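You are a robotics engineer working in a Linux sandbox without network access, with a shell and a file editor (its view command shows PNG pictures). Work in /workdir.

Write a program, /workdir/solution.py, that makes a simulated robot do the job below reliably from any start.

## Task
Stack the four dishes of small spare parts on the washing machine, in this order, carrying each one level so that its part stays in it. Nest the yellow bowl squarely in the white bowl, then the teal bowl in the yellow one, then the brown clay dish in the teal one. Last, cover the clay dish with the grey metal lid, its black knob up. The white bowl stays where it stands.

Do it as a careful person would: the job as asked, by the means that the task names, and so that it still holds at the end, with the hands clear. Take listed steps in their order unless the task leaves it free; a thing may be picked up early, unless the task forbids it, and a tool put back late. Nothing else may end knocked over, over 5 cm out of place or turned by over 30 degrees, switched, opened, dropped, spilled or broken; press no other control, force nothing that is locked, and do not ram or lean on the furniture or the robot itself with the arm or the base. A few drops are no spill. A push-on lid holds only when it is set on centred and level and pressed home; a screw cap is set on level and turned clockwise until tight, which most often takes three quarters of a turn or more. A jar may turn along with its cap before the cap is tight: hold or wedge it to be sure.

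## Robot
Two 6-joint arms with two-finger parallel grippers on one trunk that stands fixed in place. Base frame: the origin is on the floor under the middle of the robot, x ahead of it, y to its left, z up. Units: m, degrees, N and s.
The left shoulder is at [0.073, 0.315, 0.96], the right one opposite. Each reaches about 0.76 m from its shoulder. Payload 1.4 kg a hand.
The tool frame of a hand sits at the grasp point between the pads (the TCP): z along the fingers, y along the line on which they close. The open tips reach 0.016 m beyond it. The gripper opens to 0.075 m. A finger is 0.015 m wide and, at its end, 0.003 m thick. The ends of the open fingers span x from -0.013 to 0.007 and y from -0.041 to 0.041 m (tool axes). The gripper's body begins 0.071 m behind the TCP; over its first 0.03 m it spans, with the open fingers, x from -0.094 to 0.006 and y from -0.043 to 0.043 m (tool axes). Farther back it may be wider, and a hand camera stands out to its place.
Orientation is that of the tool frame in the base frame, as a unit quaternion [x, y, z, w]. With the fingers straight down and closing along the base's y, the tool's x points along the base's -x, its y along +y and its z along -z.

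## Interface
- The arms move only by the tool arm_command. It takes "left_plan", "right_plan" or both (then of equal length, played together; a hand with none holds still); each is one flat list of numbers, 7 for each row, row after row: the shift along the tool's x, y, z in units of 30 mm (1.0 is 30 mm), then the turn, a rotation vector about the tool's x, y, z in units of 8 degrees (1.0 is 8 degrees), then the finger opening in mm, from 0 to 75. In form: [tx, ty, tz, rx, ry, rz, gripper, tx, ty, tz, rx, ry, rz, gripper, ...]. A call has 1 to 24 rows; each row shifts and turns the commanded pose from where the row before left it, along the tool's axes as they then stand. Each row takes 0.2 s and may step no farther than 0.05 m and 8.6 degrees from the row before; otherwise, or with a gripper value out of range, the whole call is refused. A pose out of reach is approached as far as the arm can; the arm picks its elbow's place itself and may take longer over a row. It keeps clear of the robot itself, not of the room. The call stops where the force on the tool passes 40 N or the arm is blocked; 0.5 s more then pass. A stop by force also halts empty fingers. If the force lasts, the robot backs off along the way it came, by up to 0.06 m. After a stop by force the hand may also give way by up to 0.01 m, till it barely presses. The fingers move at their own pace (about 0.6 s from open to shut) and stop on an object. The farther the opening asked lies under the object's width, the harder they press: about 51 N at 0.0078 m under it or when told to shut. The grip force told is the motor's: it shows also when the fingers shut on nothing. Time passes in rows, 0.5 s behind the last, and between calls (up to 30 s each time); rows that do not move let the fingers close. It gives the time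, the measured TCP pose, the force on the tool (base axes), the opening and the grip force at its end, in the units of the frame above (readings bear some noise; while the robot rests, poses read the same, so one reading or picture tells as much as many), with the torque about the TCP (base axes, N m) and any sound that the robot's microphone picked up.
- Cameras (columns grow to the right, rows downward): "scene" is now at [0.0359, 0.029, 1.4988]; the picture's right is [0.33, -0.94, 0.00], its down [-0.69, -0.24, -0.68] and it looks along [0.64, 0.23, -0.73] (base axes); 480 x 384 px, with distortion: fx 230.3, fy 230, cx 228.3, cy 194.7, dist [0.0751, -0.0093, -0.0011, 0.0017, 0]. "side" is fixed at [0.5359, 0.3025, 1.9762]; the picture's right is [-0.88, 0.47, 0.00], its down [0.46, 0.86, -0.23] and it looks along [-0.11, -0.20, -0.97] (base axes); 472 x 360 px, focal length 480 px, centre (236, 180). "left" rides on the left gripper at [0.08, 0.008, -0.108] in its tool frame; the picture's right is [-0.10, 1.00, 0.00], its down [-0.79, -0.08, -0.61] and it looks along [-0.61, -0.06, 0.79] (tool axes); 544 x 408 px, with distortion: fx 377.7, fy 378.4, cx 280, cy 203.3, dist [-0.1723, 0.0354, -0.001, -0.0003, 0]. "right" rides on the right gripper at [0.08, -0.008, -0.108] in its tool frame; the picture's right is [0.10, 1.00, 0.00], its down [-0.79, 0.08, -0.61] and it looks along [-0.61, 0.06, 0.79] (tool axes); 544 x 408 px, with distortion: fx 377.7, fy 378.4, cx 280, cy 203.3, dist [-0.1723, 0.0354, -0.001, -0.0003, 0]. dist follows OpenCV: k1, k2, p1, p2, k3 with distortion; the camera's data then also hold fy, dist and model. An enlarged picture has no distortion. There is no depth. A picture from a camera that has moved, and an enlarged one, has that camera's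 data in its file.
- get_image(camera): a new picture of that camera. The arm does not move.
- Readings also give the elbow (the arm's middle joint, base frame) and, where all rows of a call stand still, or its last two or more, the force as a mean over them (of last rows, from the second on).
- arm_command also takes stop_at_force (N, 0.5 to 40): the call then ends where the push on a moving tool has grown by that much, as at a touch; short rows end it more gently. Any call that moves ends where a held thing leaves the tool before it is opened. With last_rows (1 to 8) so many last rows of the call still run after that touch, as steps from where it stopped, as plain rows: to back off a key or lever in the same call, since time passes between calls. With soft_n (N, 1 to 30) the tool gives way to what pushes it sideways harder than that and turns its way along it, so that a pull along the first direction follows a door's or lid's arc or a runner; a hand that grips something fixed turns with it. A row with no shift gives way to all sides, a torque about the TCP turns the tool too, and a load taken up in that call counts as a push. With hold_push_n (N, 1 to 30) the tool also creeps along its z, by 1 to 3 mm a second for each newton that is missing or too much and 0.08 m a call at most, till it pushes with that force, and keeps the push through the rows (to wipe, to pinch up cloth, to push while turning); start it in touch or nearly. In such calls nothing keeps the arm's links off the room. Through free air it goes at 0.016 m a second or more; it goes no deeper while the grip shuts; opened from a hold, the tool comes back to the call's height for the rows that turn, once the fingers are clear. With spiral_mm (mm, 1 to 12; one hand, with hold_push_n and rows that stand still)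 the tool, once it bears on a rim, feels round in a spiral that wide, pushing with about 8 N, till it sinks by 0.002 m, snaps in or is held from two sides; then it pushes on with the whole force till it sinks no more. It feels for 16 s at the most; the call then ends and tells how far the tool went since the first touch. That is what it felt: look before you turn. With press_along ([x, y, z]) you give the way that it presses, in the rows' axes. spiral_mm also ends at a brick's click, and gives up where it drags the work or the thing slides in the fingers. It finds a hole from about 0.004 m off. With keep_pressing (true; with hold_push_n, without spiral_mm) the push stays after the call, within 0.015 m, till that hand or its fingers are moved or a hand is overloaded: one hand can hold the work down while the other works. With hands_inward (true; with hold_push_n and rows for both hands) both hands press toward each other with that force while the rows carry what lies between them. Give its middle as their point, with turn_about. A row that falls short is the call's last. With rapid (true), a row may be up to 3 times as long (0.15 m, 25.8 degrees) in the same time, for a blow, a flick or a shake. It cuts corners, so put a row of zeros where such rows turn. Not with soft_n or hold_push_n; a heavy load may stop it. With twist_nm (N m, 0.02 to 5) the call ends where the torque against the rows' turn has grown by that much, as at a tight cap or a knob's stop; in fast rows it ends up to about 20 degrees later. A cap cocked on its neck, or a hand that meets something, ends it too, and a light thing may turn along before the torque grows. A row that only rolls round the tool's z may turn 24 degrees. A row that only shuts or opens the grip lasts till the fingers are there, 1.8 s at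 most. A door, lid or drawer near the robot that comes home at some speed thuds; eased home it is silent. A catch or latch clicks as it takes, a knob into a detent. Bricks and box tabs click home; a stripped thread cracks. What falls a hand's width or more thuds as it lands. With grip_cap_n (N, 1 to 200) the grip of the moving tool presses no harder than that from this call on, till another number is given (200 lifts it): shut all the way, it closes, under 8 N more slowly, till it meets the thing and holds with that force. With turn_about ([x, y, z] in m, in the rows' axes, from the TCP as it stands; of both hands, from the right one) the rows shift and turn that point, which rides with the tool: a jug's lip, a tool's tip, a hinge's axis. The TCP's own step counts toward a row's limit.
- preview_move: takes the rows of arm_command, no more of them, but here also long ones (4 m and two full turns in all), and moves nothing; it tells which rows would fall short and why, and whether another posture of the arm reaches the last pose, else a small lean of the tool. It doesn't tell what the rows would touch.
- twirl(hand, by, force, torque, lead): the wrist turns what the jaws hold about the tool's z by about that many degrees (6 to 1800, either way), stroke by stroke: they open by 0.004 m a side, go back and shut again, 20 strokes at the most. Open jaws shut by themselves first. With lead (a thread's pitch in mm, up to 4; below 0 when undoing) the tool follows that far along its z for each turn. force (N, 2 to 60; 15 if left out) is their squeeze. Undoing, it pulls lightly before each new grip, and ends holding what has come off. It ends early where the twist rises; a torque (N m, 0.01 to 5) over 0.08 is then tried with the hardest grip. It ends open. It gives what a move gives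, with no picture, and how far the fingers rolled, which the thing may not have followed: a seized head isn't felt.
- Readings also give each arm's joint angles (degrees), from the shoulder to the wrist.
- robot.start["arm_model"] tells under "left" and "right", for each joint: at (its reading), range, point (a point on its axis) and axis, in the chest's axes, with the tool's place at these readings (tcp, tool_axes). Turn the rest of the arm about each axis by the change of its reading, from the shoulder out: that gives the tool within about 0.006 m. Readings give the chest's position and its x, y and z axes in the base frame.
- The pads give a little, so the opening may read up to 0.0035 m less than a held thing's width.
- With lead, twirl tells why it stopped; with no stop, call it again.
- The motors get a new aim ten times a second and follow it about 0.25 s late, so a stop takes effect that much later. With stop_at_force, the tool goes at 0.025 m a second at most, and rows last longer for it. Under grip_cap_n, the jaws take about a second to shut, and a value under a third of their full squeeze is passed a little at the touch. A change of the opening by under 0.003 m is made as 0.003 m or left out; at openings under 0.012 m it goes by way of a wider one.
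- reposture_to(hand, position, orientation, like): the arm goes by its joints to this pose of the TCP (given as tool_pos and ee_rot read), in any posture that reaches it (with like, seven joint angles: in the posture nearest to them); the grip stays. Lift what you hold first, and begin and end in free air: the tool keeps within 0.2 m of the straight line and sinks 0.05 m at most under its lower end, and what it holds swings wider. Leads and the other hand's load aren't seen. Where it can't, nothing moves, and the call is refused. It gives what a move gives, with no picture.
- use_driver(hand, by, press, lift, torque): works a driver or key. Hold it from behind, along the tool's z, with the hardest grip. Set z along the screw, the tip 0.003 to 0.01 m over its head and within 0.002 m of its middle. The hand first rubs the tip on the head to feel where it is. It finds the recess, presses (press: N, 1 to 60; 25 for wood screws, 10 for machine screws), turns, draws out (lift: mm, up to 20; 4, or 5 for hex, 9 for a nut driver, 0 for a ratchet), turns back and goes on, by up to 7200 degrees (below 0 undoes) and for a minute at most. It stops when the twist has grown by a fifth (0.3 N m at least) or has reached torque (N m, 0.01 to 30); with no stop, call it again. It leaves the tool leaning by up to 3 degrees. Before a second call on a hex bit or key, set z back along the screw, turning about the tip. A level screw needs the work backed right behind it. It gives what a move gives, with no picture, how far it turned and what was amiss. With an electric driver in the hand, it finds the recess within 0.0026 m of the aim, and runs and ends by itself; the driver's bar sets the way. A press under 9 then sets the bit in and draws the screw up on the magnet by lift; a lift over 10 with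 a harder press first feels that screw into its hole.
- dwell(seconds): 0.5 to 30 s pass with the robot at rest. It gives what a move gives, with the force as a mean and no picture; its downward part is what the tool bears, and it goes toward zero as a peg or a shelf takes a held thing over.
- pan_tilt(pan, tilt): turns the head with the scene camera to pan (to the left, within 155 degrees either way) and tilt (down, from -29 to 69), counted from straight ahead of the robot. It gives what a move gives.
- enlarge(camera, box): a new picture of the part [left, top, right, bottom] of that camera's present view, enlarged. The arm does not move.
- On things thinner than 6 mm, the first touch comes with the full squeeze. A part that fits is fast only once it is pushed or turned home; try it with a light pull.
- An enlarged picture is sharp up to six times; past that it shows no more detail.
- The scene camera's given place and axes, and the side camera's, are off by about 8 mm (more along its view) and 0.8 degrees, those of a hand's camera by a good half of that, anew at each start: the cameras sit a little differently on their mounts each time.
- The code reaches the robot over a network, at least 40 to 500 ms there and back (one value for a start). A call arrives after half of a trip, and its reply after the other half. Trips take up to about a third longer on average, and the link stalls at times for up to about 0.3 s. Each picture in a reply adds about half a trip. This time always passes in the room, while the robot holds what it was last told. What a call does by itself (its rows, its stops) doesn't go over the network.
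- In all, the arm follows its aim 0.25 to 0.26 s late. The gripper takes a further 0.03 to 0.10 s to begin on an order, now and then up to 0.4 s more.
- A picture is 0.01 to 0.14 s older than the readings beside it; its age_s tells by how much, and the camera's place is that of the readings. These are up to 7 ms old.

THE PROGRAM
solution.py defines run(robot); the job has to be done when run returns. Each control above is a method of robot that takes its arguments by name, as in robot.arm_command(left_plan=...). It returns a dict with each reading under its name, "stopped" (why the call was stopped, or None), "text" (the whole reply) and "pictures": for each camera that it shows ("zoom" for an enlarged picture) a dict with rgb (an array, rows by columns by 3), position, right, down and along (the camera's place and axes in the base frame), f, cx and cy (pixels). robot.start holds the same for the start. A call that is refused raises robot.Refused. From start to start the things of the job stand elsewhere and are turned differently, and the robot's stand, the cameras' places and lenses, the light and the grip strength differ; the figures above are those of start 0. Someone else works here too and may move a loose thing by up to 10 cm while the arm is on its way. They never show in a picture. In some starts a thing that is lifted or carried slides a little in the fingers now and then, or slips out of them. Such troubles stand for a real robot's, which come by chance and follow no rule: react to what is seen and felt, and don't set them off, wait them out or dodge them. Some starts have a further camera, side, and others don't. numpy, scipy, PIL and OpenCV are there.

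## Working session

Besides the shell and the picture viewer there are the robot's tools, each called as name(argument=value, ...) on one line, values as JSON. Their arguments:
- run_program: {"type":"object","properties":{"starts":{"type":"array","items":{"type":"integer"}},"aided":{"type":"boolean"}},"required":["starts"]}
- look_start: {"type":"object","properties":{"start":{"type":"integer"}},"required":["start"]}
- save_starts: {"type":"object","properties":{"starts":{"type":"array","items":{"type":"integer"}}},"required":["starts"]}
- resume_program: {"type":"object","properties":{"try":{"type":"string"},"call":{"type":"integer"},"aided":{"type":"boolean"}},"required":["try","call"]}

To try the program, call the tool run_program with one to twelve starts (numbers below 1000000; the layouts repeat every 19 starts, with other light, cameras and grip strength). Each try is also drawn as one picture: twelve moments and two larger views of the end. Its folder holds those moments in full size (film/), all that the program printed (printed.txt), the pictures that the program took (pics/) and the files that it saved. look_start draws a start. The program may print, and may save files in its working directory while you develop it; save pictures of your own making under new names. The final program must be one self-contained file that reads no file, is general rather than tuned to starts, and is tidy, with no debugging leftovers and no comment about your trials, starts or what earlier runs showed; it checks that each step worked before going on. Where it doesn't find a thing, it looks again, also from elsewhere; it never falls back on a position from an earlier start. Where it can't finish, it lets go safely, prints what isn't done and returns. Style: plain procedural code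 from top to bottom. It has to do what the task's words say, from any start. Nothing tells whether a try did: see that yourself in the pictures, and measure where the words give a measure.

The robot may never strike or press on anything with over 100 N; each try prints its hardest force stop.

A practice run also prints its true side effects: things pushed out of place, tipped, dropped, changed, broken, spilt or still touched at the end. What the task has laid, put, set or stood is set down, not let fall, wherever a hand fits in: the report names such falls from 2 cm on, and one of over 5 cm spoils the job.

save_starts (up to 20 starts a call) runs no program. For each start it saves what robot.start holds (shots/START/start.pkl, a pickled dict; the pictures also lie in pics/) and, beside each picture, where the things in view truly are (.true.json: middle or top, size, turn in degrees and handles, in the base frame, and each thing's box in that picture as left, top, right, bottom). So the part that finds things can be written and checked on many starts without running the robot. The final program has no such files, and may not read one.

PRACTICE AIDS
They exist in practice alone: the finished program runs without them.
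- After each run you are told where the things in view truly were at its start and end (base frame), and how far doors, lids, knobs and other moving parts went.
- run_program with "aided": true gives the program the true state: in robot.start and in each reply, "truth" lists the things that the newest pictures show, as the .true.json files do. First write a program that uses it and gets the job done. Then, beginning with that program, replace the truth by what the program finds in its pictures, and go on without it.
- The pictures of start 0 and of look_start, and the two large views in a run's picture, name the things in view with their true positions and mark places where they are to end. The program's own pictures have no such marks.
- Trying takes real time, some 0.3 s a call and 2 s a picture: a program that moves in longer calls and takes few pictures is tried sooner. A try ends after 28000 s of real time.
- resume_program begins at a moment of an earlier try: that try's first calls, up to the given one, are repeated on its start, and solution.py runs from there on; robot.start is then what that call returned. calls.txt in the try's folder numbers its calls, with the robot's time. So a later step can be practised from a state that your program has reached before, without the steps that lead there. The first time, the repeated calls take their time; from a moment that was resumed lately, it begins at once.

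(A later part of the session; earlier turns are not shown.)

```bash
cd /workdir && cat dev/main.py
```

```text
"""Stack the dishes of spare parts on the washing machine and cover them with the lid.

Poses are 4 x 4 matrices in the base frame. A dish's frame has its origin in the middle of
its foot and z up its axis.
"""
import itertools
import math
from types import SimpleNamespace

import cv2
import numpy as np
from scipy.spatial.transform import Rotation

# ---------------------------------------------------------------------------- the job

ORDER = ["white", "yellow", "teal", "clay", "lid"]
UNDER = dict(zip(ORDER[1:], ORDER))
WORDS = {"white": "white bowl", "yellow": "yellow bowl", "teal": "teal bowl", "clay": "clay dish", "lid": "lid"}
WORKTOP = 0.85


def bowl_parts(radius, tint):
    wall = [(radius * r, 0.066 * z) for r, z in ((0.45, 0), (0.78, 0.2), (0.95, 0.6), (1, 1))]
    lip = [(radius + 0.0026, 0.0645), (radius + 0.0026, 0.0665), (radius + 0.001, 0.068)]
    return [(wall, tint), (lip, tint)]


# Each thing is made of convex round parts: a profile of (radius, height) and a colour.
PARTS = {
    "white": bowl_parts(0.074, None),
    "yellow": bowl_parts(0.070, "yellow"),
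    "teal": bowl_parts(0.070, "teal"),
    "clay": [([(0.033, 0), (0.0645, 0.0236), (0.0696, 0.0544), (0.067, 0.056)], "clay")],
    "lid": [([(0.0826, 0.006), (0.045, 0.019), (0.007, 0.021)], None),
            ([(0.007, 0.021), (0.007, 0.032)], "black"),
            ([(0.007, 0.032), (0.0165, 0.036), (0.0165, 0.044), (0.014, 0.046)], "black")],
}
CREASES = {"clay": [(0.0696, 0.0544), (0.067, 0.056)]}  # circles that show inside the outline, seen from above
RIM = {"white": (0.0766, 0.066), "yellow": (0.0726, 0.066), "teal": (0.0726, 0.066), "clay": (0.0696, 0.056),
       "lid": (0.0826, 0.006), "fingers": (0, 0)}
SEAT = {"yellow": 0.017, "teal": 0.029, "clay": 0.039, "lid": 0.056}  # foot over the foot of the dish below
BITE = {"yellow": 0.018, "teal": 0.023, "clay": 0.027, "lid": 0}  # finger tips under the rim
SQUEEZE = {"yellow": 15, "teal": 15, "clay": 45, "lid": 30}
CLEAR = {"white": 0.8, "yellow": 0.8, "teal": 0.8, "clay": 0.62, "lid": 0.8}  # share of a free outline that shows
COVERED = {"white": 0.3, "yellow": 0.13, "teal": 0.2, "clay": 0.13}  # the least that shows under a held dish
WALL_LEAN = 7.5
MOST_LEAN = 7  # degrees by which a carried dish may be tipped
KNOB_HEIGHT = 0.042

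# ---------------------------------------------------------------------------- the robot

HANDS = {"left": 1, "right": -1}
UPPER_ARM, FOREARM, FOREARM_CRANK = 0.264, math.hypot(0.245, 0.06), math.atan2(0.06, 0.245)
PLAY = np.array([0.2, 0.62, 0.42, 0.28, 0.32, 0.18])  # degrees by which friction holds each joint back
STRETCH = 0.0005  # how far the arm reaches out as it is rid of a load
# The edges of one open finger that the hand's camera sees, in the tool frame.
FINGER = np.array([(-0.031, 0.0375, -0.016), (-0.007, 0.0375, 0.0155), (0.005, 0.0375, 0.016),
                   (0.0057, 0.0398, 0.015), (0.006, 0.0446, -0.012), (0.006, 0.0526, -0.031)])
# Balls (x, y, z, radius) round the camera, its stalk, the gripper's body and the fingers.
BODY = np.array([(0.08, 0.004, -0.108, 0.016), (0.08, -0.004, -0.108, 0.016), (0.045, 0, -0.125, 0.008),
                 (-0.005, 0.07, -0.085, 0.012), (-0.005, -0.07, -0.085, 0.012), (-0.044, 0, -0.14, 0.04),
                 (-0.044, 0, -0.24, 0.05)])
FINGERS = np.array([(0, side * y, z, 0.008) for side in (1, -1) for y, z in ((0.03, 0.008), (0.036, -0.02), (0.045, -0.055))])

state = SimpleNamespace()


class Setback(Exception):
    """A step did not work; the text says how."""


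# ---------------------------------------------------------------------------- geometry

def turn(axis, degrees):
    c, s = math.cos(math.radians(degrees)), math.sin(math.radians(degrees))
    return np.array({"x": [[1, 0, 0], [0, c, -s], [0, s, c]], "y": [[c, 0, s], [0, 1, 0], [-s, 0, c]],
                     "z": [[c, -s, 0], [s, c, 0], [0, 0, 1]]}[axis], float)


def pose(position, rotation=np.eye(3)):
    M = np.eye(4)
    M[:3, :3], M[:3, 3] = rotation, position
    return M


def apply(M, points):
    return np.asarray(points) @ M[:3, :3].T + M[:3, 3]


def shifted(M, by):
    return pose(M[:3, 3] + by, M[:3, :3])


def backed(M, distance):
    return shifted(M, -distance * M[:3, 2])


def spin(vector):
    return Rotation.from_rotvec(vector).as_matrix()


def gap(A, B):
    """The shift and the rotation vector, in base axes, that lead from A to B."""
    return B[:3, 3] - A[:3, 3], Rotation.from_matrix(B[:3, :3] @ A[:3, :3].T).as_rotvec()


def blend(A, B, share):
    shift, rotation = gap(A, B)
    return pose(A[:3, 3] + share * shift, spin(share * rotation) @ A[:3, :3])


def rim_middle(name, M):
    return apply(M, (0, 0, RIM[name][1]))


def tipped(M, other=np.eye(4)):
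    """Degrees between the axes of two dishes, or between a dish's axis and the vertical."""
    return math.degrees(math.acos(np.clip(M[:3, 2] @ other[:3, 2], -1, 1)))


def upright_to(axis):
    """The smallest rotation that takes the vertical to this axis."""
    side = np.cross([0, 0, 1], axis)
    return spin(side / np.sinc(math.acos(np.clip(axis[2], -0.999, 1)) / math.pi))


def shoulder(hand):
    return np.array([0.06, 0.3 * HANDS[hand], 0.96])


def heading(hand, position):
    x, y = position[:2] - shoulder(hand)[:2]
    return math.degrees(math.atan2(y, x))


def tool_pose(hand, q):
    M = pose(shoulder(hand), turn("z", q[0])) @ pose((0.02, 0, 0), turn("y", q[1]))
    M = M @ pose((0, 0, UPPER_ARM), turn("y", q[2] - 90)) @ pose((0.245, 0, 0.06), turn("y", q[3]))
    return M @ pose((0.074, 0, 0), turn("z", q[4]) @ turn("x", q[5])) @ pose((0.1663, 0, -0.044), turn("y", 90))


def joints(hand, M):
    """Joint angles for a tool pose, and how much reach is to spare (below zero where it can't be had)."""
    wrist = apply(M, (-0.044, 0, -0.1663)) - shoulder(hand)
    swing = math.degrees(math.atan2(wrist[1], wrist[0]))
    A = turn("z", -swing) @ M[:3, :3]
    yaw, pitch = math.degrees(math.asin(np.clip(A[1, 2], -1, 1))), math.atan2(-A[2, 2], A[0, 2])
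    B = (turn("y", math.degrees(pitch)) @ turn("z", yaw)).T @ A
    out, up = math.hypot(wrist[0], wrist[1]) - 0.02 - 0.074 * math.cos(pitch), wrist[2] + 0.074 * math.sin(pitch)
    span = math.hypot(out, up)
    bend = math.acos(np.clip((span ** 2 - UPPER_ARM ** 2 - FOREARM ** 2) / (2 * UPPER_ARM * FOREARM), -1, 1))
    lift = math.atan2(out, up) - math.atan2(FOREARM * math.sin(bend), UPPER_ARM + FOREARM * math.cos(bend))
    elbow = bend + FOREARM_CRANK
    q = np.array([swing, math.degrees(lift), math.degrees(elbow), 90 + math.degrees(pitch - lift - elbow), yaw,
                  math.degrees(math.atan2(B[2, 1], B[1, 1]))])
    to_stop = min(172 - q[2], 87 - abs(q[3]), 87 - abs(q[4]), 116 - abs(q[5]))
    return q, min(UPPER_ARM + FOREARM - span, 0.003 * to_stop)


# ---------------------------------------------------------------------------- fitting outlines to pictures

RING = np.radians(np.arange(0, 360, 3.0))


def circle(radius, height, angles=RING):
    return np.c_[radius * np.cos(angles), radius * np.sin(angles), np.full(len(angles), height)]


def pixels(pic, points, lens=True):
    d = points - pic["position"]
    depth = np.maximum(d @ pic["along"], 0.01)
    x, y = d @ pic["right"] / depth, d @ pic["down"] / depth
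    if lens and "dist" in pic:
        k1, k2, p1, p2, k3 = pic["dist"]
        r2 = np.minimum(x * x + y * y, 2.0)
        g = 1 + r2 * (k1 + r2 * (k2 + r2 * k3))
        x, y = x * g + 2 * p1 * x * y + p2 * (r2 + 2 * x * x), y * g + p1 * (r2 + 2 * y * y) + 2 * p2 * x * y
    return np.stack([pic["f"] * x + pic["cx"], pic.get("fy", pic["f"]) * y + pic["cy"]], -1)


def in_view(pic, uv):
    height, width = pic["rgb"].shape[:2]
    return (uv[..., 0] > 4) & (uv[..., 1] > 4) & (uv[..., 0] < width - 5) & (uv[..., 1] < height - 5)


def colours_at(pic, uv):
    uv = uv.astype(np.float32)
    return cv2.remap(pic["rgb"], uv[..., 0], uv[..., 1], cv2.INTER_LINEAR, borderMode=cv2.BORDER_REPLICATE)


def tinted(tint, rgb):
    """How well colours match a tint, from 0 to 1; for black, a measure of darkness."""
    r, g, b = rgb[..., 0], rgb[..., 1], rgb[..., 2]
    top = rgb.max(-1) + 12
    if tint == "yellow":
        return np.clip(((g - b) / top - 0.2) / 0.15, 0, 1) * (r > 0.9 * g)
    if tint == "teal":
        return np.clip(((np.minimum(g, 1.2 * b) - r) / top - 0.15) / 0.15, 0, 1)
    if tint == "clay":
        return np.clip(((r - np.maximum(g, b)) / top - 0.12) / 0.15, 0, 1) * ((g - b) / top < 0.25)
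    return 2.5 * np.log(150 / np.minimum(top, 150))


def finger_edges():
    edges = []
    for side in (1, -1):
        corners = FINGER * [1, side, 1]
        for a, b, count in zip(corners, corners[1:], (14, 8, 3, 12, 14)):
            points = a + np.outer((np.arange(count) + 0.5) / count, b - a)
            edges.append((points, points + 0.01 * side * (b - a), "black"))
    return edges


def dish_edges(pic, name, M):
    hulls = []
    for profile, tint in PARTS[name]:
        cloud = np.concatenate([circle(r, z) for r, z in profile])
        uv = pixels(pic, apply(M, cloud), lens=False).astype(np.float32)
        ring = cv2.convexHull(uv, returnPoints=False)[:, 0]
        ring = np.r_[ring, ring[0]]
        hulls.append((cloud[ring], uv[ring], np.r_[0, np.cumsum(np.linalg.norm(np.diff(uv[ring], axis=0), axis=1))], tint))
    step = max(hull[2][-1] for hull in hulls) / 200
    eye = apply(np.linalg.inv(M), pic["position"])
    near = math.atan2(eye[1], eye[0]) + np.radians(np.arange(-81, 82, 3))
    edges = [(circle(r, z, near), circle(r, z, near + 0.01), None) for r, z in CREASES.get(name, ()) if eye[2] > z + 0.004]
    for cloud, _, way, tint in hulls:
        at = np.arange(0, way[-1], step / 2 if tint == "black" else step)
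        points, ahead = (np.stack([np.interp(s, way, c, period=way[-1]) for c in cloud.T], 1) for s in (at, at + 0.5))
        flat = pixels(pic, apply(M, points), lens=False).tolist()
        free = np.ones(len(at), bool)
        for other, border, _, other_tint in hulls:
            if other is not cloud and other_tint in (tint, "black"):
                free &= [cv2.pointPolygonTest(border, uv, True) < -0.3 for uv in flat]
        edges.append((points[free], ahead[free], tint))
    return edges


def nested(name, points):
    """Which points of a dish are hidden down in the dish that it goes into."""
    if UNDER.get(name) not in state.where:
        return np.zeros(len(points), bool)
    radius, height = RIM[UNDER[name]]
    x, y, z = apply(np.linalg.inv(state.where[UNDER[name]]), points).T
    return (np.hypot(x, y) < radius) & (z < height + 0.002)


def outline(pic, name, M):
    """Points of a thing's outline in its own frame, their outward normals in the picture and their tints."""
    edges = finger_edges() if name == "fingers" else dish_edges(pic, name, M)
    points, ahead = (np.concatenate([edge[k] for edge in edges]) for k in (0, 1))
    along = pixels(pic, apply(M, ahead)) - pixels(pic, apply(M, points))
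    normals = np.c_[along[:, 1], -along[:, 0]] / np.maximum(np.linalg.norm(along, axis=1), 1e-9)[:, None]
    shown = ~nested(name, apply(M, points))
    return points[shown], normals[shown], np.array([edge[2] for edge in edges for _ in edge[0]], object)[shown]


def edge_table(pic, uv, normals, tints, reach, depth):
    """The edges within reach of each outline point, by half pixels: their scores and their exact offsets."""
    deep = int(np.clip(2 * depth, 6, 30))
    offsets = np.arange(-2 * reach - deep, 2 * reach + 7) / 2
    at = uv[:, None] + offsets[None, :, None] * normals[:, None]
    along = np.c_[-normals[:, 1], normals[:, 0]][:, None]
    rgb = sum(colours_at(pic, at + side * along) for side in (-1.5, 0, 1.5)) / 3
    k = np.arange(deep, len(offsets) - 6)
    slope = np.linalg.norm(rgb[:, k + 1] - rgb[:, k - 1], axis=2)
    score = slope / (slope + 6) * in_view(pic, at[:, k])
    for tint in set(tints) - {None}:
        has = tinted(tint, rgb[tints == tint])
        within = has[:, k - 6] if tint == "black" else np.maximum(has[:, k - 6], has[:, k - deep])
        score[tints == tint] *= 0.15 + 0.85 * np.clip(within - has[:, k + 6], 0, 1)
    before, after = np.roll(slope, 1, 1), np.roll(slope, -1, 1)
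    peak = (slope >= before) & (slope > after) & (slope > 2)
    peak[:, [0, -1]] = False
    return score * peak, offsets[k] + peak * 0.25 * (before - after) / np.minimum(before - 2 * slope + after, -1e-3)


def best_step(J, score, exact, reach, z, rng):
    """The change of pose that lays most outline points on edges. J gives their motion; z is the change so far."""
    slack = max(0.6, reach / 12)
    last, wide = score.shape[1] - 1, int(5 * slack)
    padded = np.pad(score, ((0, 0), (wide, wide)))
    near = np.max([padded[:, d:d + last + 1] * math.exp(-0.125 * ((d - wide) / slack) ** 2) for d in range(2 * wide + 1)], 0)

    def merit(steps):
        k = np.clip(np.rint(2 * (steps @ J.T + reach)).astype(int), 0, last)
        return (near[np.arange(len(J)), k] * (k > 0) * (k < last)).sum(1) - ((z + steps) ** 2).sum(1)

    row, column = np.nonzero(score)
    rows, offsets, scores = J[row], exact[row, column], score[row, column]
    odds = scores ** 3 / np.sqrt(np.bincount(row, scores ** 3)[row])
    picks = rng.choice(len(row), (3000 if reach > 3 else 1, 5), p=odds / odds.sum())
    A, b = rows[picks] / slack, offsets[picks] / slack
    tries = np.linalg.solve(A.transpose(0, 2, 1) @ A + np.eye(5), (np.einsum("nij,ni->nj", A, b) - z)[..., None])[..., 0]
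    tries[0] = 0
    best = tries[np.argsort(-merit(tries))[:12]]
    for step in best:
        for _ in range(6):
            weight = scores * np.exp(-0.5 * ((offsets - rows @ step) / (1.3 * slack)) ** 2) / (4 * slack ** 2)
            step[:] = np.linalg.solve((rows.T * weight) @ rows + np.eye(5), rows.T @ (weight * offsets) - z)
    return best[merit(best).argmax()]


def fit(pic, name, guess, shift, tip, axes=np.eye(3)):
    """Fit a thing's outline, about `shift` metres (along the given axes) and `tip` degrees from a guess.

    Gives the pose, the share of the outline in view that lies on edges, and the doubt of the position in metres.
    """
    rng = np.random.default_rng(0)
    spread = np.r_[np.ones(3) * shift, np.radians([tip, tip])]
    pivot = rim_middle(name, guess)

    def moved(z):
        R = spin(np.r_[z[3:] * spread[3:], 0])
        return pose(pivot + axes @ (z[:3] * spread[:3]) + R @ (guess[:3, 3] - pivot), R @ guess[:3, :3])

    scale = pic["f"] / max((pivot - pic["position"]) @ pic["along"], 0.08)
    widest, z = int(np.clip(2.5 * np.max(shift) * scale, 8, 90)), np.zeros(5)
    for reach in (widest, max(widest // 2, 8), max(widest // 4, 8), 7, 3):
        points, normals, tints = outline(pic, name, moved(z))
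        if len(points) < 20:
            return guess, 0.0, np.inf
        uv = pixels(pic, apply(moved(z), points))
        J = np.stack([((pixels(pic, apply(moved(z + 0.01 * e), points)) - uv) * normals).sum(1) / 0.01 for e in np.eye(5)], 1)
        score, exact = edge_table(pic, uv, normals, tints, reach, 0.006 * scale)
< truncated lines 325-644 >
...      cost = min(picks)[0] + min(places)[0] + abs(tilt - 42) / 12 + 1.5 * (side != HANDS[hand]) + 2.5 * (short > 0)
        plans.append(SimpleNamespace(cost=cost, hand=hand, grip=catch, pick=min(picks)[1], place=min(places)[1]))
        plans[-1].tilt = tilt + (short > 0)  #DBG
    best = min(plans, key=lambda plan: plan.cost)
    print("plan", name, best.hand, best.pick, best.place, best.tilt, round(best.cost, 1))  #DBG
    if best.cost > 100:
        raise Setback("no hand can reach it there")
    return best


def within_reach(hand, tool, spare=0.012):
    """The pose, drawn in toward the shoulder as far as the arm needs."""
    inward = -turn("z", heading(hand, tool[:3, 3]))[:, 0]
    for pull in np.arange(0, 0.12, 0.005):
        if joints(hand, shifted(tool, pull * inward))[1] >= spare:
            return shifted(tool, pull * inward)
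    return tool


# ---------------------------------------------------------------------------- the steps

def hand_look(hand, name, guess, shift, tip, bearing=None):
    """A thing's pose as the hand's camera sees it, near a guess.

    With the bearing of a hand that is already at it, the view is too close to tell distance or tilt, and these are kept.
    """
    pic = hand_picture(hand)
    if bearing is None:
        seen, match = best_fit(pic, name, guess, shift, tip)
    else:
        seen, match, _ = fit(pic, name, guess, shift * np.array([1, 0.15, 0.8]), tip, facing(hand, guess, bearing)[:3, :3])
    if match < 0.4 * CLEAR[name] or not looks_right(pic, name, seen):
        raise Setback("it is no longer where it was seen")
    return seen


def pick_up(name, plan):
    """Close in on a thing by the hand's camera and grip it."""
    hand, seen = plan.hand, state.where[name]
    view = backed(facing(hand, seen, plan.pick) @ plan.grip, 0.10)
    state.busy = hand
    swing(hand, drawn_back(hand, view))
    swing(hand, within_reach(hand, shifted(view, (0, 0, 0.06))))
    move(hand, within_reach(hand, view))
    calibrate(hand)
    seen = hand_look(hand, name, seen, 0.015, 4)
    steer(hand, backed(facing(hand, seen, plan.pick) @ plan.grip, 0.045), within=0.003, tries=3)
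    if name != "lid":
        set_fingers(hand, 45)
    seen = hand_look(hand, name, seen, 0.005, 2)
    for _ in range(3):
        steer(hand, facing(hand, seen, plan.pick) @ plan.grip, within=0.002)
        seen = hand_look(hand, name, seen, 0.004, 0.1, plan.pick)
        miss = np.linalg.norm(gap(reading(hand), facing(hand, seen, plan.pick) @ plan.grip)[0])
        if miss < 0.003:
            break
    if miss > 0.008:
        raise Setback("the fingers don't get round it")
    dbg_truth("before close", name, hand)  #DBG
    set_fingers(hand, *((60, 50, 0) if name == "lid" else np.arange(36, 0, -3.5)), 0, grip_cap_n=5)
    dbg_truth("touch", name, hand)  #DBG
    set_fingers(hand, 0, 0, grip_cap_n=SQUEEZE[name])
    dbg_truth("closed", name, hand)  #DBG
    if not gripping(hand):
        raise Setback("the fingers shut on nothing")
    felt = facing(hand, seen, plan.pick)
    state.held = SimpleNamespace(name=name, hand=hand, hold=np.linalg.inv(reading(hand)) @ felt, trail=[],
                                 shift=rim_middle(name, state.where[name]) - rim_middle(name, felt),
                                 rotation=upright_to(state.where[name][:3, 2]) @ upright_to(felt[:3, 2]).T)


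def gripping(hand):
    return state.opening[hand] == 0 and state.reply[hand + "_grip_width"] > 0.0008


def watch(shift=0.004, tip=2, note=True):
    """See from the head where the held thing is, and note how that differs from the arm's reading."""
    held = state.held
    if not gripping(held.hand):
        raise Setback("it slipped out of the fingers")
    felt = reading(held.hand) @ held.hold
    R = held.rotation @ felt[:3, :3]
    guess = pose(rim_middle(held.name, felt) + held.shift - R[:, 2] * RIM[held.name][1], R)
    held.picture = head_picture(apply(guess, (0, 0, 0.025)))
    seen, match = best_fit(held.picture, held.name, guess, shift, tip)
    if match < 0.25 * CLEAR[held.name]:
        raise Setback("the head doesn't see it in the hand")
    if note:
        held.shift = rim_middle(held.name, seen) - rim_middle(held.name, felt)
        held.rotation = upright_to(seen[:3, 2]) @ upright_to(felt[:3, 2]).T
    return seen


def tool_for(goal, bearing):
    """The tool's reading at which the head would see the held thing at this pose."""
    held = state.held
    R = held.rotation.T @ facing(held.hand, goal, bearing)[:3, :3]
    return pose(rim_middle(held.name, goal) - held.shift - R[:, 2] * RIM[held.name][1], R) @ np.linalg.inv(held.hold)


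def carry_to(goal, bearing, pace=0.012, within=0.002, tries=2, spare=0.008):
    """Bring the held thing to a pose, or as near to it as leaves this much reach to spare."""
    hand = state.held.hand
    steer(hand, within_reach(hand, tool_for(goal, bearing), spare), pace, within, tries)


def leaned(M, bearing):
    """A pose of the held thing, tipped back by the few degrees that keep the elbow bent at the end of its reach."""
    held = state.held
    axis = turn("z", heading(held.hand, M[:3, 3]))[:, 1]
    for lean in range(MOST_LEAN + 1):
        goal = pose(M[:3, 3], spin(-math.radians(lean) * axis) @ M[:3, :3])
        if joints(held.hand, tool_for(goal, bearing))[1] > 0.022:
            break
    return goal


def lift(plan):
    """Take the gripped thing just clear of where it stands and see that it has come along."""
    held = state.held
    held.trail.append(reading(held.hand))
    carry_to(shifted(state.where[held.name], (0, 0, 0.016)), plan.pick, 0.008, 0.003, 3, spare=0.018)
    watch(0.008, 4)
    dbg_truth("lifted", held.name, held.hand)  #DBG
    held.trail.append(reading(held.hand))


def bring_over(below, plan):
    """Raise the held thing, look at the stack with the thing beside it, then carry it over the stack's middle."""
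    held = state.held
    free = [state.home[name] for name in state.stack[1:] if on_stack(held.name)] + [state.home[held.name]]
    nearest = min(free, key=lambda M: np.linalg.norm(M[:3, 3] - shoulder(held.hand)))
    source, home = (pose((*M[:2, 3], above(below)[2, 3])) for M in (state.where[held.name], nearest))
    carry_to(source, plan.pick, tries=1, spare=0.025)
    held.trail.append(reading(held.hand))
    aside = within_reach(held.hand, tool_for(home, plan.place), 0.025)
    if joints(held.hand, aside)[1] > 0.02:
        steer(held.hand, aside, 0.012, 0.004, 2)
    beside = watch(0.006, 3)
    dbg_truth("beside", held.name, held.hand)  #DBG
    held.trail.append(reading(held.hand))
    seen = head_look(below, state.where[below], 0.004, 2)
    if seen is not None:
        state.where[below] = seen
    over = leaned(above(below), plan.place)
    beside = pose((*beside[:2, 3], over[2, 3]))
    for share in (0.3, 1):
        carry_to(blend(beside, over, share), plan.place, tries=1)
        dbg_truth("way", held.name, held.hand)  #DBG
    for _ in range(3):
        seen = watch(0.005, 2)
        print("   over", ((seen[:3, 3] - over[:3, 3]) * 1000).round(1), round(tipped(seen), 1))  #DBG
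        if np.linalg.norm(gap(seen, over)[0]) < 0.006 and tipped(seen, over) < 2.5:
            break
        carry_to(over, plan.place)
    held.trail.append(reading(held.hand))
    seen, match, _ = fit(held.picture, below, state.where[below], 0.003, 0.5)
    if match < COVERED[below] or np.linalg.norm(gap(seen, state.where[below])[0][:2]) > 0.008:
        if state.doubted.get(below) is None or np.linalg.norm(gap(state.doubted[below], state.where[below])[0]) > 0.004:
            state.doubted[below] = state.where[below]
            raise Setback(f"the {WORDS[below]} doesn't show under it")


def bear_down(seat, bearing):
    """Lower the held thing in small steps, level and centred, till what lies under it bears all its weight."""
    name, hand, excess = state.held.name, state.held.hand, 0
    seat = shifted(seat, (-STRETCH, 0, 0))
    carry_to(leaned(shifted(seat, (0, 0, 0.026)), bearing), bearing)
    seen = watch()
    for _ in range(25):
        off = rim_middle(name, seen) - rim_middle(name, seat)
        aside, tool, aim = np.linalg.norm(off[:2]), reading(hand), state.aim[hand]
        step = 0.004 if aside < 0.002 or excess else 0.002
        touching, sag = excess > 0.002, aim[2, 3] - tool[2, 3]
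        relief = np.clip(sag, 0, step) * touching
        aim = blend(aim, tool, relief / max(sag, 1e-6))  # the arm unbends as the load leaves it
        pivot = rim_middle(name, tool @ state.held.hold)
        if not touching or aside > 0.003:
            aim = pose(pivot - 0.7 * off * (1, 1, 0), spin(0.7 * np.cross(seen[:3, 2], seat[:3, 2]))) @ pose(-pivot) @ aim
        move(hand, shifted(aim, (0, 0, relief - step)))
        felt = pivot - rim_middle(name, reading(hand) @ state.held.hold)
        before, seen = seen, watch(0.003, 1.5, note=off[2] > 0.015)
        sunk = (felt[2] + before[2, 3] - seen[2, 3]) / 2
        excess = 0 if sunk > 0.7 * step else excess + step - max(sunk, -0.001)
        print("   bear", ((rim_middle(name, seen) - rim_middle(name, seat)) * 1000).round(1), np.degrees(seen[:2, 2]).round(1), "sunk %.1f excess %.1f" % (sunk * 1000, excess * 1000))  #DBG
        dbg_truth("down", name, hand)  #DBG
        if sunk < 0.0015 and sag < 0.008 and excess > (0.007 if off[2] < 0.012 and aside < 0.003 else 0.013):
            break
        if off[2] < -0.022:
            raise Setback("nothing bears it where it should come to rest")
    if seen[2, 3] > seat[2, 3] + 0.016:
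        raise Setback("it comes to rest too high")
    move(hand, shifted(reading(hand), (0, 0, 0.001)))


def let_go(hand):
    """Open the fingers a little, draw the hand away and park it."""
    state.held = None
    if state.opening[hand] == 0:
        width = 1000 * state.reply[hand + "_grip_width"]
        set_fingers(hand, width + 11, width + 11, width + 11)
        move(hand, within_reach(hand, shifted(backed(state.aim[hand], 0.004), (0, 0, 0.008)), 0.008))
        set_fingers(hand, width + 20)
    if state.aim[hand][2, 3] < 1.1 and state.busy == hand:
        move(hand, within_reach(hand, shifted(backed(state.aim[hand], 0.04), (0, 0, 0.008)), 0.008), 0.01)
        move(hand, within_reach(hand, shifted(backed(state.aim[hand], 0.06), (0, 0, 0.02))))
        swing(hand, drawn_back(hand, state.aim[hand]))
    park(hand)


def put_on(name, below):
    """One go at setting a thing on the stack; the hands are clear afterwards."""
    try:
        plan = choose_grip(name, below)
        state.tried.append((name, plan.hand, plan.pick))
        pick_up(name, plan)
        lift(plan)
        bring_over(below, plan)
        dbg_snap("over " + name, plan)  #DBG
        bear_down(seat_on(name, below), plan.place)
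        dbg_truth("seated", name, plan.hand)  #DBG
        let_go(plan.hand)
        dbg_truth("clear", name, plan.hand)  #DBG
    except (Setback, state.robot.Refused) as setback:
        print(f"The {WORDS[name]}: {setback}.")
        dbg_truth("SETBACK", name, state.busy or "left")  #DBG
        back_out()


def back_out():
    """After a setback: put back what is still held the way it came, and take the hand away."""
    for _ in range(4):
        hand = state.busy
        if hand is None:
            return
        try:
            while state.held and gripping(hand) and state.held.trail:
                steer(hand, state.held.trail[-1], 0.012, 0.003, 3)
                if len(state.held.trail) == 1:
                    move(hand, shifted(state.aim[hand], (0, 0, -0.008)))
                state.held.trail.pop()
            let_go(hand)
        except (Setback, state.robot.Refused) as setback:
            print(f"Backing out: {setback}.")
    if state.busy:
        raise Setback(f"the {state.busy} arm can't get clear")


def sits_squarely(name, below, most_tilt):
    """Whether a thing, as last seen, is seated on the one below it. A level bowl at the seat's height can only be nested."""
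    seat = seat_on(name, below)
    off = rim_middle(name, state.where[name]) - rim_middle(name, seat)
    print("   stands?", name, (off * 1000).round(1), np.degrees(state.where[name][:2, 2]).round(1))  #DBG
    centred = np.linalg.norm(off[:2]) < (0.007 if name == "lid" else 0.11)
    return centred and -0.01 < off[2] < 0.012 and tipped(state.where[name], seat) < most_tilt


def follow_stack(name):
    """Note that the stack stands under this thing."""
    for lower in state.stack:
        if lower != name:
            M = state.where[lower]
            state.where[lower] = pose((*rim_middle(name, state.where[name])[:2], M[2, 3]), M[:3, :3])


def stack_up():
    goes = dict.fromkeys(ORDER, 0)
    while len(state.stack) < len(ORDER):
        below, name = ORDER[len(state.stack) - 1:len(state.stack) + 1]
        if goes[name] == 6:
            raise Setback(f"the {WORDS[name]} won't go on the stack")
        goes[name] += 1
        dbg_snap("begin " + name, None)  #DBG
        put_on(name, below)
        state.where[name] = find(name, seat_on(name, below))
        if sits_squarely(name, below, min(2 + 3 * goes[name], 11)):
            follow_stack(name)
            state.stack.append(name)
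            if name != "lid" and not part_shows(name):
                state.emptied.add(name)
        elif not on_stack(name):
            state.home[name] = state.where[name]
            state.where[below] = find(below)
            if below != "white" and not sits_squarely(below, state.stack[-2], 11):
                state.stack.pop()
            else:
                follow_stack(below)
        for other in ORDER[ORDER.index(name) + 1:]:
            state.where[other] = state.home[other] = find(other)


def run(robot):
    state.robot, state.reply, state.head = robot, robot.start, robot.start["pictures"]["scene"]
    state.aim, state.sent, state.lead = {}, {}, {}
    for hand in HANDS:
        start_from_reading(hand)
    state.opening = {hand: 75 for hand in HANDS}
    state.gains, state.mount, state.where, state.doubted, state.tried, state.emptied = {}, {}, {}, {}, [], set()
    state.stack, state.worktop, state.busy, state.held = ["white"], WORKTOP, None, None
    try:
        for hand in HANDS:
            move(hand, shifted(state.aim[hand], (0, 0, 0.09)))
            park(hand)
            calibrate(hand)
        for name in ORDER[1:] + ORDER[:1]:
            state.where[name] = find(name)
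        state.worktop = np.median([M[2, 3] for M in state.where.values()])
        state.home = dict(state.where)
        stack_up()
    except (Setback, robot.Refused) as trouble:
        print(f"Giving up: {trouble}.")
    undone = [f"the {WORDS[name]} is not on the stack" for name in ORDER[len(state.stack):]]
    undone += [f"the part of the {WORDS[name]} doesn't show in it" for name in ORDER if name in state.emptied]
    print(f"Not done: {'; '.join(undone)}." if undone else "Done: the dishes are stacked and covered.")
```

```bash
cd /workdir && sed -n 322,500p dev/main.py
```

```text
        uv = pixels(pic, apply(moved(z), points))
        J = np.stack([((pixels(pic, apply(moved(z + 0.01 * e), points)) - uv) * normals).sum(1) / 0.01 for e in np.eye(5)], 1)
        score, exact = edge_table(pic, uv, normals, tints, reach, 0.006 * scale)
        pic["dbg"] = uv, 0 * uv[:, 0]  #DBG
        if np.count_nonzero(score) < 20:
            return guess, 0.0, np.inf
        step = best_step(J, score, exact, reach, z, rng)
        z = z + step
    hit = (score * (abs(exact - (J @ step)[:, None]) < 1.2)).max(1)
    doubt = np.sqrt(np.diag(np.linalg.inv((J.T * hit) @ J / 4 + np.eye(5)))) * spread
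    pic["dbg"] = uv, hit  #DBG
    dbg_fit(pic, name, guess, shift, tip, moved(z), hit.sum() / max(in_view(pic, uv).sum(), 60), np.linalg.norm(doubt[:3]))  #DBG
    return moved(z), hit.sum() / max(in_view(pic, uv).sum(), 60), np.linalg.norm(doubt[:3])


def best_fit(pic, name, guess, shift, tip):
    """Fit near the guess, or farther from it where that matches clearly better."""
    near, far = fit(pic, name, guess, shift, tip), fit(pic, name, guess, min(3 * shift, 0.025), 2 * tip)
    return (far if far[1] > near[1] + 0.08 else near)[:2]


def looks_right(pic, name, M):
    """Whether a dish shows its colour inside its rim, or the lid its black knob."""
    radius, height = (0.014, 0.04) if name == "lid" else (RIM[name][0], RIM[name][1] - 0.008)
    uv = pixels(pic, apply(M, np.concatenate([circle(share * radius, height, RING[::4]) for share in (0.4, 0.6, 0.8)])))
    rgb = colours_at(pic, uv[None])[0][in_view(pic, uv)]
    shows = tinted("black", rgb) > 1 if name == "lid" else pale(rgb) if name == "white" else tinted(name, rgb) > 0.3
    pic["shows"] = np.mean(shows) if len(rgb) else 0  #DBG
    return len(rgb) > 10 and np.mean(shows) > (0.4 if name in ("white", "lid") else 0.15)


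def pale(rgb):
    return (rgb.max(-1) > 60) & (rgb.min(-1) > 0.6 * rgb.max(-1))


def likely_places(pic, name, foot):
    """Where a thing with its foot at this height shows its rim and colour, the best place first."""
    radius, height = RIM[name]
    cell = 0.0025
    x, y = np.meshgrid(np.arange(0.2, 1.05, cell), np.arange(-0.6, 0.7, cell), indexing="ij")

    def plan_view(z):
        uv = pixels(pic, np.stack([x, y, np.full(x.shape, foot + z)], -1))
        return colours_at(pic, uv), in_view(pic, uv)

    def mean_under(image, kernel):
        return cv2.filter2D(image.astype(np.float32), -1, (kernel / kernel.sum()).astype(np.float32))

    top, seen = plan_view(height)
    gx, gy = (cv2.Sobel(top, cv2.CV_32F, *order) / 8 for order in ((0, 1), (1, 0)))
    norm = seen / ((gx * gx + gy * gy).sum(2) + 30)
    u, v = np.meshgrid(*[np.arange(-40, 41) * cell] * 2, indexing="ij")
    r, angle = np.hypot(u, v), np.arctan2(v, u)
    ring = np.exp(-0.5 * ((r - radius + 0.001) / 0.002) ** 2).astype(np.float32)
    score = sum(cv2.filter2D((part.sum(2) * norm).astype(np.float32), -1, (ring * wave / ring.sum()).astype(np.float32))
                for part, wave in ((gx * gx - gy * gy, np.cos(2 * angle)), (2 * gx * gy, np.sin(2 * angle))))
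    if name == "lid":
        knob = tinted("black", plan_view(KNOB_HEIGHT)[0]) > 1
        score *= mean_under(pale(top), r < radius) * mean_under(knob, r < 0.013)
    else:
        score *= mean_under(pale(top) if name == "white" else tinted(name, top), r < radius - 0.005)
    places = []
    for _ in range(4):
        i, j = np.unravel_index(score.argmax(), score.shape)
        if score[i, j] > 0.03:
            places.append(pose((x[i, j], y[i, j], foot)))
        score[np.hypot(x - x[i, j], y - y[i, j]) < 0.04] = 0
    return places


# ---------------------------------------------------------------------------- looking

def developed(camera, pic):
    """A picture smoothed and freed of its camera's colour cast, which the pale room in its first picture tells."""
    rgb = cv2.GaussianBlur(pic["rgb"].astype(np.float32), (0, 0), 0.8)
    if camera not in state.gains:
        room = rgb[(rgb.max(-1) > 80) & (rgb.min(-1) > 0.45 * rgb.max(-1))]
        white = np.median(room, 0) if len(room) else np.ones(3, np.float32)
        state.gains[camera] = white.mean() / white
    gains = state.gains[camera]
    return {**pic, "rgb": np.minimum(rgb * gains, 255 * gains.min())}


def head_picture(middle=None, half=0.105):
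    """An enlarged picture from the head: of the room round a point, or of the whole worktop."""
    head = state.head
    height, width = head["rgb"].shape[:2]
    if middle is None:
        uv = pixels(head, np.array([(x, y, WORKTOP) for x in (0.33, 0.9) for y in (-0.42, 0.52)]))
        low, high = uv.min(0), uv.max(0)
    else:
        size = half * head["f"] / ((middle - head["position"]) @ head["along"]) * np.array([1.25, 1])
        low, high = pixels(head, middle) - size, pixels(head, middle) + size
    low = np.clip(low, 0, (width - 30, height - 30))
    high = np.clip(high, low + 24, (width, height))
    reply = state.robot.enlarge(camera="scene", box=[int(v) for v in (*low, *high)])
    dbg_pic(reply, "scene")  #DBG
    return developed("scene", reply["pictures"]["zoom"])


def hand_picture(hand):
    reply = state.robot.get_image(camera=hand)
    dbg_pic(reply, hand)  #DBG
    pic = developed(hand, reply["pictures"][hand])
    pic["position"] = pic["position"] - reading(hand)[:3, :3] @ state.mount.get(hand, np.zeros(3))
    return pic


def calibrate(hand):
    """Find where the hand's camera truly sits, from the place of the open fingers in its picture."""
    if hand not in state.mount:
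        tool = reading(hand)
        seen, match, _ = fit(hand_picture(hand), "fingers", tool, 0.005, 0.01)
        if match > 0.6:
            state.mount[hand] = tool[:3, :3].T @ (seen[:3, 3] - tool[:3, 3])


def head_look(name, guess, shift, tip):
    """The pose of a thing that stands free, as the head sees it near a guess; None if it isn't there."""
    pic = head_picture(apply(guess, (0, 0, 0.035)))
    seen, match = best_fit(pic, name, guess, shift, tip)
    return seen if match > 0.55 * CLEAR[name] and looks_right(pic, name, seen) else None


def part_shows(name):
    """Whether the head sees the red button, the black washer or the blue reel in its dish."""
    M, (radius, height) = state.where[name], RIM[name]
    pic = head_picture(apply(M, (0, 0, 0.035)))
    opening = np.stack([circle(r, height) for r in np.arange(0.002, radius - 0.005, 0.002)])
    rgb = colours_at(pic, pixels(pic, apply(M, opening)))
    r, g, b = np.moveaxis(rgb / (rgb.max(-1, keepdims=True) + 12), -1, 0)
    return {"yellow": r - g > 0.5, "teal": (g - r < 0.15) & (rgb.max(-1) < 60), "clay": b - r > 0.2}[name].mean() > 0.003


def look_from_hand(hand):
    """A picture of the worktop from the hand's camera."""
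    swing(hand, tool_pose(hand, (heading(hand, np.array([0.6, 0.07])), -10, 90, 70, 0, 0)))
    pic = hand_picture(hand)
    park(hand)
    return pic


def find(name, *guesses):
    """Find a thing afresh: where it is expected, else all over the worktop, from the head and then from each hand."""
    guesses += (state.where[name],) if name in state.where else ()
    for guess in guesses:
        seen = head_look(name, guess, 0.008, 4)
        if seen is not None:
            return seen
    feet = {round(z, 2) for z in [state.worktop] + [M[2, 3] for M in guesses]}
    taken = [M[:2, 3] for other, M in state.where.items() if other != name and other not in state.stack]
    for viewer in ("head", "left", "right", "head"):
        pic = head_picture() if viewer == "head" else look_from_hand(viewer)
        for guess in (guess for foot in sorted(feet) for guess in likely_places(pic, name, foot)):
            if any(np.linalg.norm(place - guess[:2, 3]) < 0.07 for place in taken):
                continue
            seen = head_look(name, guess, 0.015, 2)
            if seen is None and viewer != "head":
                near, match = best_fit(pic, name, guess, 0.015, 4)
                seen = near if match > 0.6 * CLEAR[name] and looks_right(pic, name, near) else None
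            if seen is not None:
                return seen
    raise Setback(f"the {WORDS[name]} is nowhere to be seen")


# ---------------------------------------------------------------------------- moving

def reading(hand):
    return pose(state.reply[hand + "_tool_pos"], Rotation.from_quat(state.reply[hand + "_ee_rot"]).as_matrix())


def follow(hand, poses, openings=None, **options):
    """Send the tool through these poses, one a row, leading each joint by its play."""
    openings = openings or [state.opening[hand]] * len(poses)
    for first in range(0, len(poses), 24):
        plan, aim, sent, lead = [], state.aim[hand], state.sent[hand], state.lead[hand]
        for goal, opening in zip(poses[first:first + 24], openings[first:first + 24]):
            q = joints(hand, goal)[0]
            change = q - joints(hand, aim)[0]
```

```bash
cd /workdir && sed -n 500,648p dev/main.py
```

```text
            change = q - joints(hand, aim)[0]
            lead = lead + (PLAY * np.sign(change) - lead) * np.minimum(abs(change) / 0.35, 1)
            led = tool_pose(hand, q + lead) @ np.linalg.inv(tool_pose(hand, q)) @ goal
            step = np.linalg.inv(sent) @ led
            plan += [*step[:3, 3] / 0.03, *Rotation.from_matrix(step[:3, :3]).as_rotvec(degrees=True) / 8, opening]
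            aim, sent = goal, led
        state.reply = state.robot.arm_command(**{hand + "_plan": [float(v) for v in plan]}, **options)
        state.aim[hand], state.sent[hand], state.lead[hand], state.opening[hand] = aim, sent, lead, opening
        dbg_move(hand)  #DBG
        if state.reply["stopped"] or "out of reach" in state.reply["text"]:
            start_from_reading(hand)
            if "left the tool" in state.reply["text"]:
                state.held = None
                raise Setback("it slipped out of the fingers")
            raise Setback(f"the {hand} arm didn't get there: {state.reply['stopped'] or 'out of reach'}")


def start_from_reading(hand):
    state.aim[hand], state.sent[hand], state.lead[hand] = reading(hand), reading(hand), np.zeros(6)


def eased(path, pace):
    """Poses along path(0..1) that start and end gently and lie at most `pace` metres apart."""
    probes = [path(s) for s in np.linspace(0, 1, 21)]
    longest = max(max(np.linalg.norm(shift), 0.25 * np.linalg.norm(rotation)) for shift, rotation in map(gap, probes, probes[1:]))
    count = max(2, math.ceil(20 * longest * 1.6 / pace))
    return [path(0.5 - 0.5 * math.cos(math.pi * k / count)) for k in range(1, count + 1)]


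def move(hand, goal, pace=0.02):
    start = state.aim[hand]
    follow(hand, eased(lambda s: blend(start, goal, s), pace))


def swing(hand, goal):
    """Go to a pose joint by joint, so that the whole way is within reach."""
    a, b = joints(hand, state.aim[hand])[0], joints(hand, goal)[0]
    follow(hand, eased(lambda s: tool_pose(hand, a + s * (b - a)), 0.028))


def steer(hand, goal, pace=0.015, within=0.0015, tries=5):
    """Bring the tool's reading to a pose, making up for sag and friction."""
    for _ in range(tries):
        shift, rotation = gap(reading(hand), goal)
        if np.linalg.norm(shift) < within and np.linalg.norm(rotation) < 8 * within:
            break
        aim = pose(state.aim[hand][:3, 3] + shift, spin(rotation) @ state.aim[hand][:3, :3])
        lead = np.linalg.norm(gap(goal, aim)[0])
        move(hand, blend(goal, aim, min(1, (0.04 if state.held else 0.02) / max(lead, 1e-6))), pace)


def set_fingers(hand, *openings, **options):
    follow(hand, [state.aim[hand]] * len(openings), list(openings), **options)


def drawn_back(hand, tool):
    """A pose high and near the shoulder, with the arm pointing the same way."""
    return tool_pose(hand, (joints(hand, tool)[0][0], -10, 90, 45, 0, 0))


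def park(hand):
    swing(hand, tool_pose(hand, (35 * HANDS[hand], 0, 80, 55, 0, 0)))
    set_fingers(hand, 75)
    state.busy = None


# ---------------------------------------------------------------------------- planning

def seat_on(name, below):
    """Where a thing comes to rest on the one below it: bowls level, the lid flat on the rim."""
    base = state.where[below]
    R = base[:3, :3] if name == "lid" else np.eye(3)
    return pose(rim_middle(below, base) + R[:, 2] * (SEAT[name] - RIM[below][1]), R)


def above(below):
    return pose(rim_middle(below, state.where[below]) + (0, 0, 0.025))


def on_stack(name):
    return np.linalg.norm(state.where[name][:2, 3] - state.where[state.stack[-1]][:2, 3]) < 0.1


def grip_in_dish(name, side, tilt, bite):
    """The tool in the frame of a dish that it holds by the knob, or by the wall on the dish's +x side."""
    lean = 0 if name == "lid" else WALL_LEAN
    R = turn("y", lean) @ turn("z", -90 * side) @ turn("y", 180 - tilt)
    if name == "lid":
        return pose((0, 0, KNOB_HEIGHT), R)
    bite = min(bite, 0.047 * math.cos(math.radians(tilt)))
    ahead = bite * math.tan(math.radians(tilt)) / 2 - 0.01
    corner = (0.0665 - bite * math.tan(math.radians(lean)), -side * ahead, RIM[name][1] - bite)
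    return pose(corner - R @ (0.007, 0, 0.016), R)


def facing(hand, M, bearing):
    """A dish's pose, turned about its axis so that its +x side lies at this bearing from the arm's heading."""
    return pose(M[:3, 3], upright_to(M[:3, 2]) @ turn("z", heading(hand, M[:3, 3]) + bearing))


def clearance(tool, balls, names):
    """The least distance of balls on the tool from the worktop and from the named things."""
    points = apply(tool, balls[:, :3])
    least = points[:, 2] - state.worktop - 0.008
    for name in names:
        foot = state.where[name][:3, 3]
        away = np.linalg.norm(points[:, :2] - foot[:2], axis=1)
        solids = ((0.083, 0.012), (0.055, 0.021), (0.017, 0.046)) if name == "lid" else ((RIM[name][0], RIM[name][1] + 0.002),)
        for radius, height in solids:
            beside, over = away - radius, points[:, 2] - foot[2] - height
            least = np.minimum(least, np.where((beside > 0) & (over > 0), np.hypot(beside, over), np.maximum(beside, over)))
    return (least - balls[:, 3]).min()


def strain(hand, tools, balls, names):
    """A cost that grows as poses come near the end of the arm's reach or near other things."""
    spare = min(joints(hand, tool)[1] for tool in tools)
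    room = min(clearance(tool, balls, names) for tool in tools)
    return (max(0, 0.03 - spare) / 0.01) ** 2 + (max(0, 0.022 - room) / 0.006) ** 2 + 100 * (spare < 0) + 100 * (room < 0.003)


def choose_grip(name, below):
    """The hand, grip and bearings that best serve both to pick a thing up and to lower it on the stack.

    A dish at the end of the reach may be gripped a little short: the closing fingers then draw it in.
    """
    others = [other for other in state.where if other != name]
    source, seat, bite = state.where[name], seat_on(name, below), BITE[name]
    if on_stack(name):
        bite = np.clip(rim_middle(name, source)[2] - rim_middle(below, state.where[below])[2] - 0.004, 0.01, bite)
    plans = []
    for hand, side, tilt, short in itertools.product(HANDS, (1, -1), range(35, 66, 5), (0,) if name == "lid" else (0, 0.014)):
        grip = grip_in_dish(name, side, tilt, bite)
        catch = shifted(grip, (-0.3 * short, side * short, 0))
        picks, places = [], []
        for bearing in side * (np.arange(60, 121, 15) if name == "lid" else np.arange(100, 161, 10)):
            bias = abs(abs(bearing) - (90 if name == "lid" else 125)) / 60
            goes = sum(tried[:2] == (name, hand) and abs(tried[2] - bearing) < 15 for tried in state.tried)
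            dish = facing(hand, source, bearing)
            tool, sunken = dish @ catch, -15 * dish[2, 0] * on_stack(name)
            tools = (backed(tool, 0.09), backed(tool, 0.045), tool, shifted(tool, (0, 0, 0.02)))
            picks.append((bias + sunken + max(0, goes - 0.5) + strain(hand, tools, np.r_[BODY, FINGERS], others), bearing))
            tools = [facing(hand, M, bearing) @ grip for M in (above(below), seat)]
            places.append((bias + strain(hand, tools + [backed(tools[1], 0.05)], BODY, others), bearing))
        cost = min(picks)[0] + min(places)[0] + abs(tilt - 42) / 12 + 1.5 * (side != HANDS[hand]) + 2.5 * (short > 0)
        plans.append(SimpleNamespace(cost=cost, hand=hand, grip=catch, pick=min(picks)[1], place=min(places)[1]))
        plans[-1].tilt = tilt + (short > 0)  #DBG
    best = min(plans, key=lambda plan: plan.cost)
    print("plan", name, best.hand, best.pick, best.place, best.tilt, round(best.cost, 1))  #DBG
```

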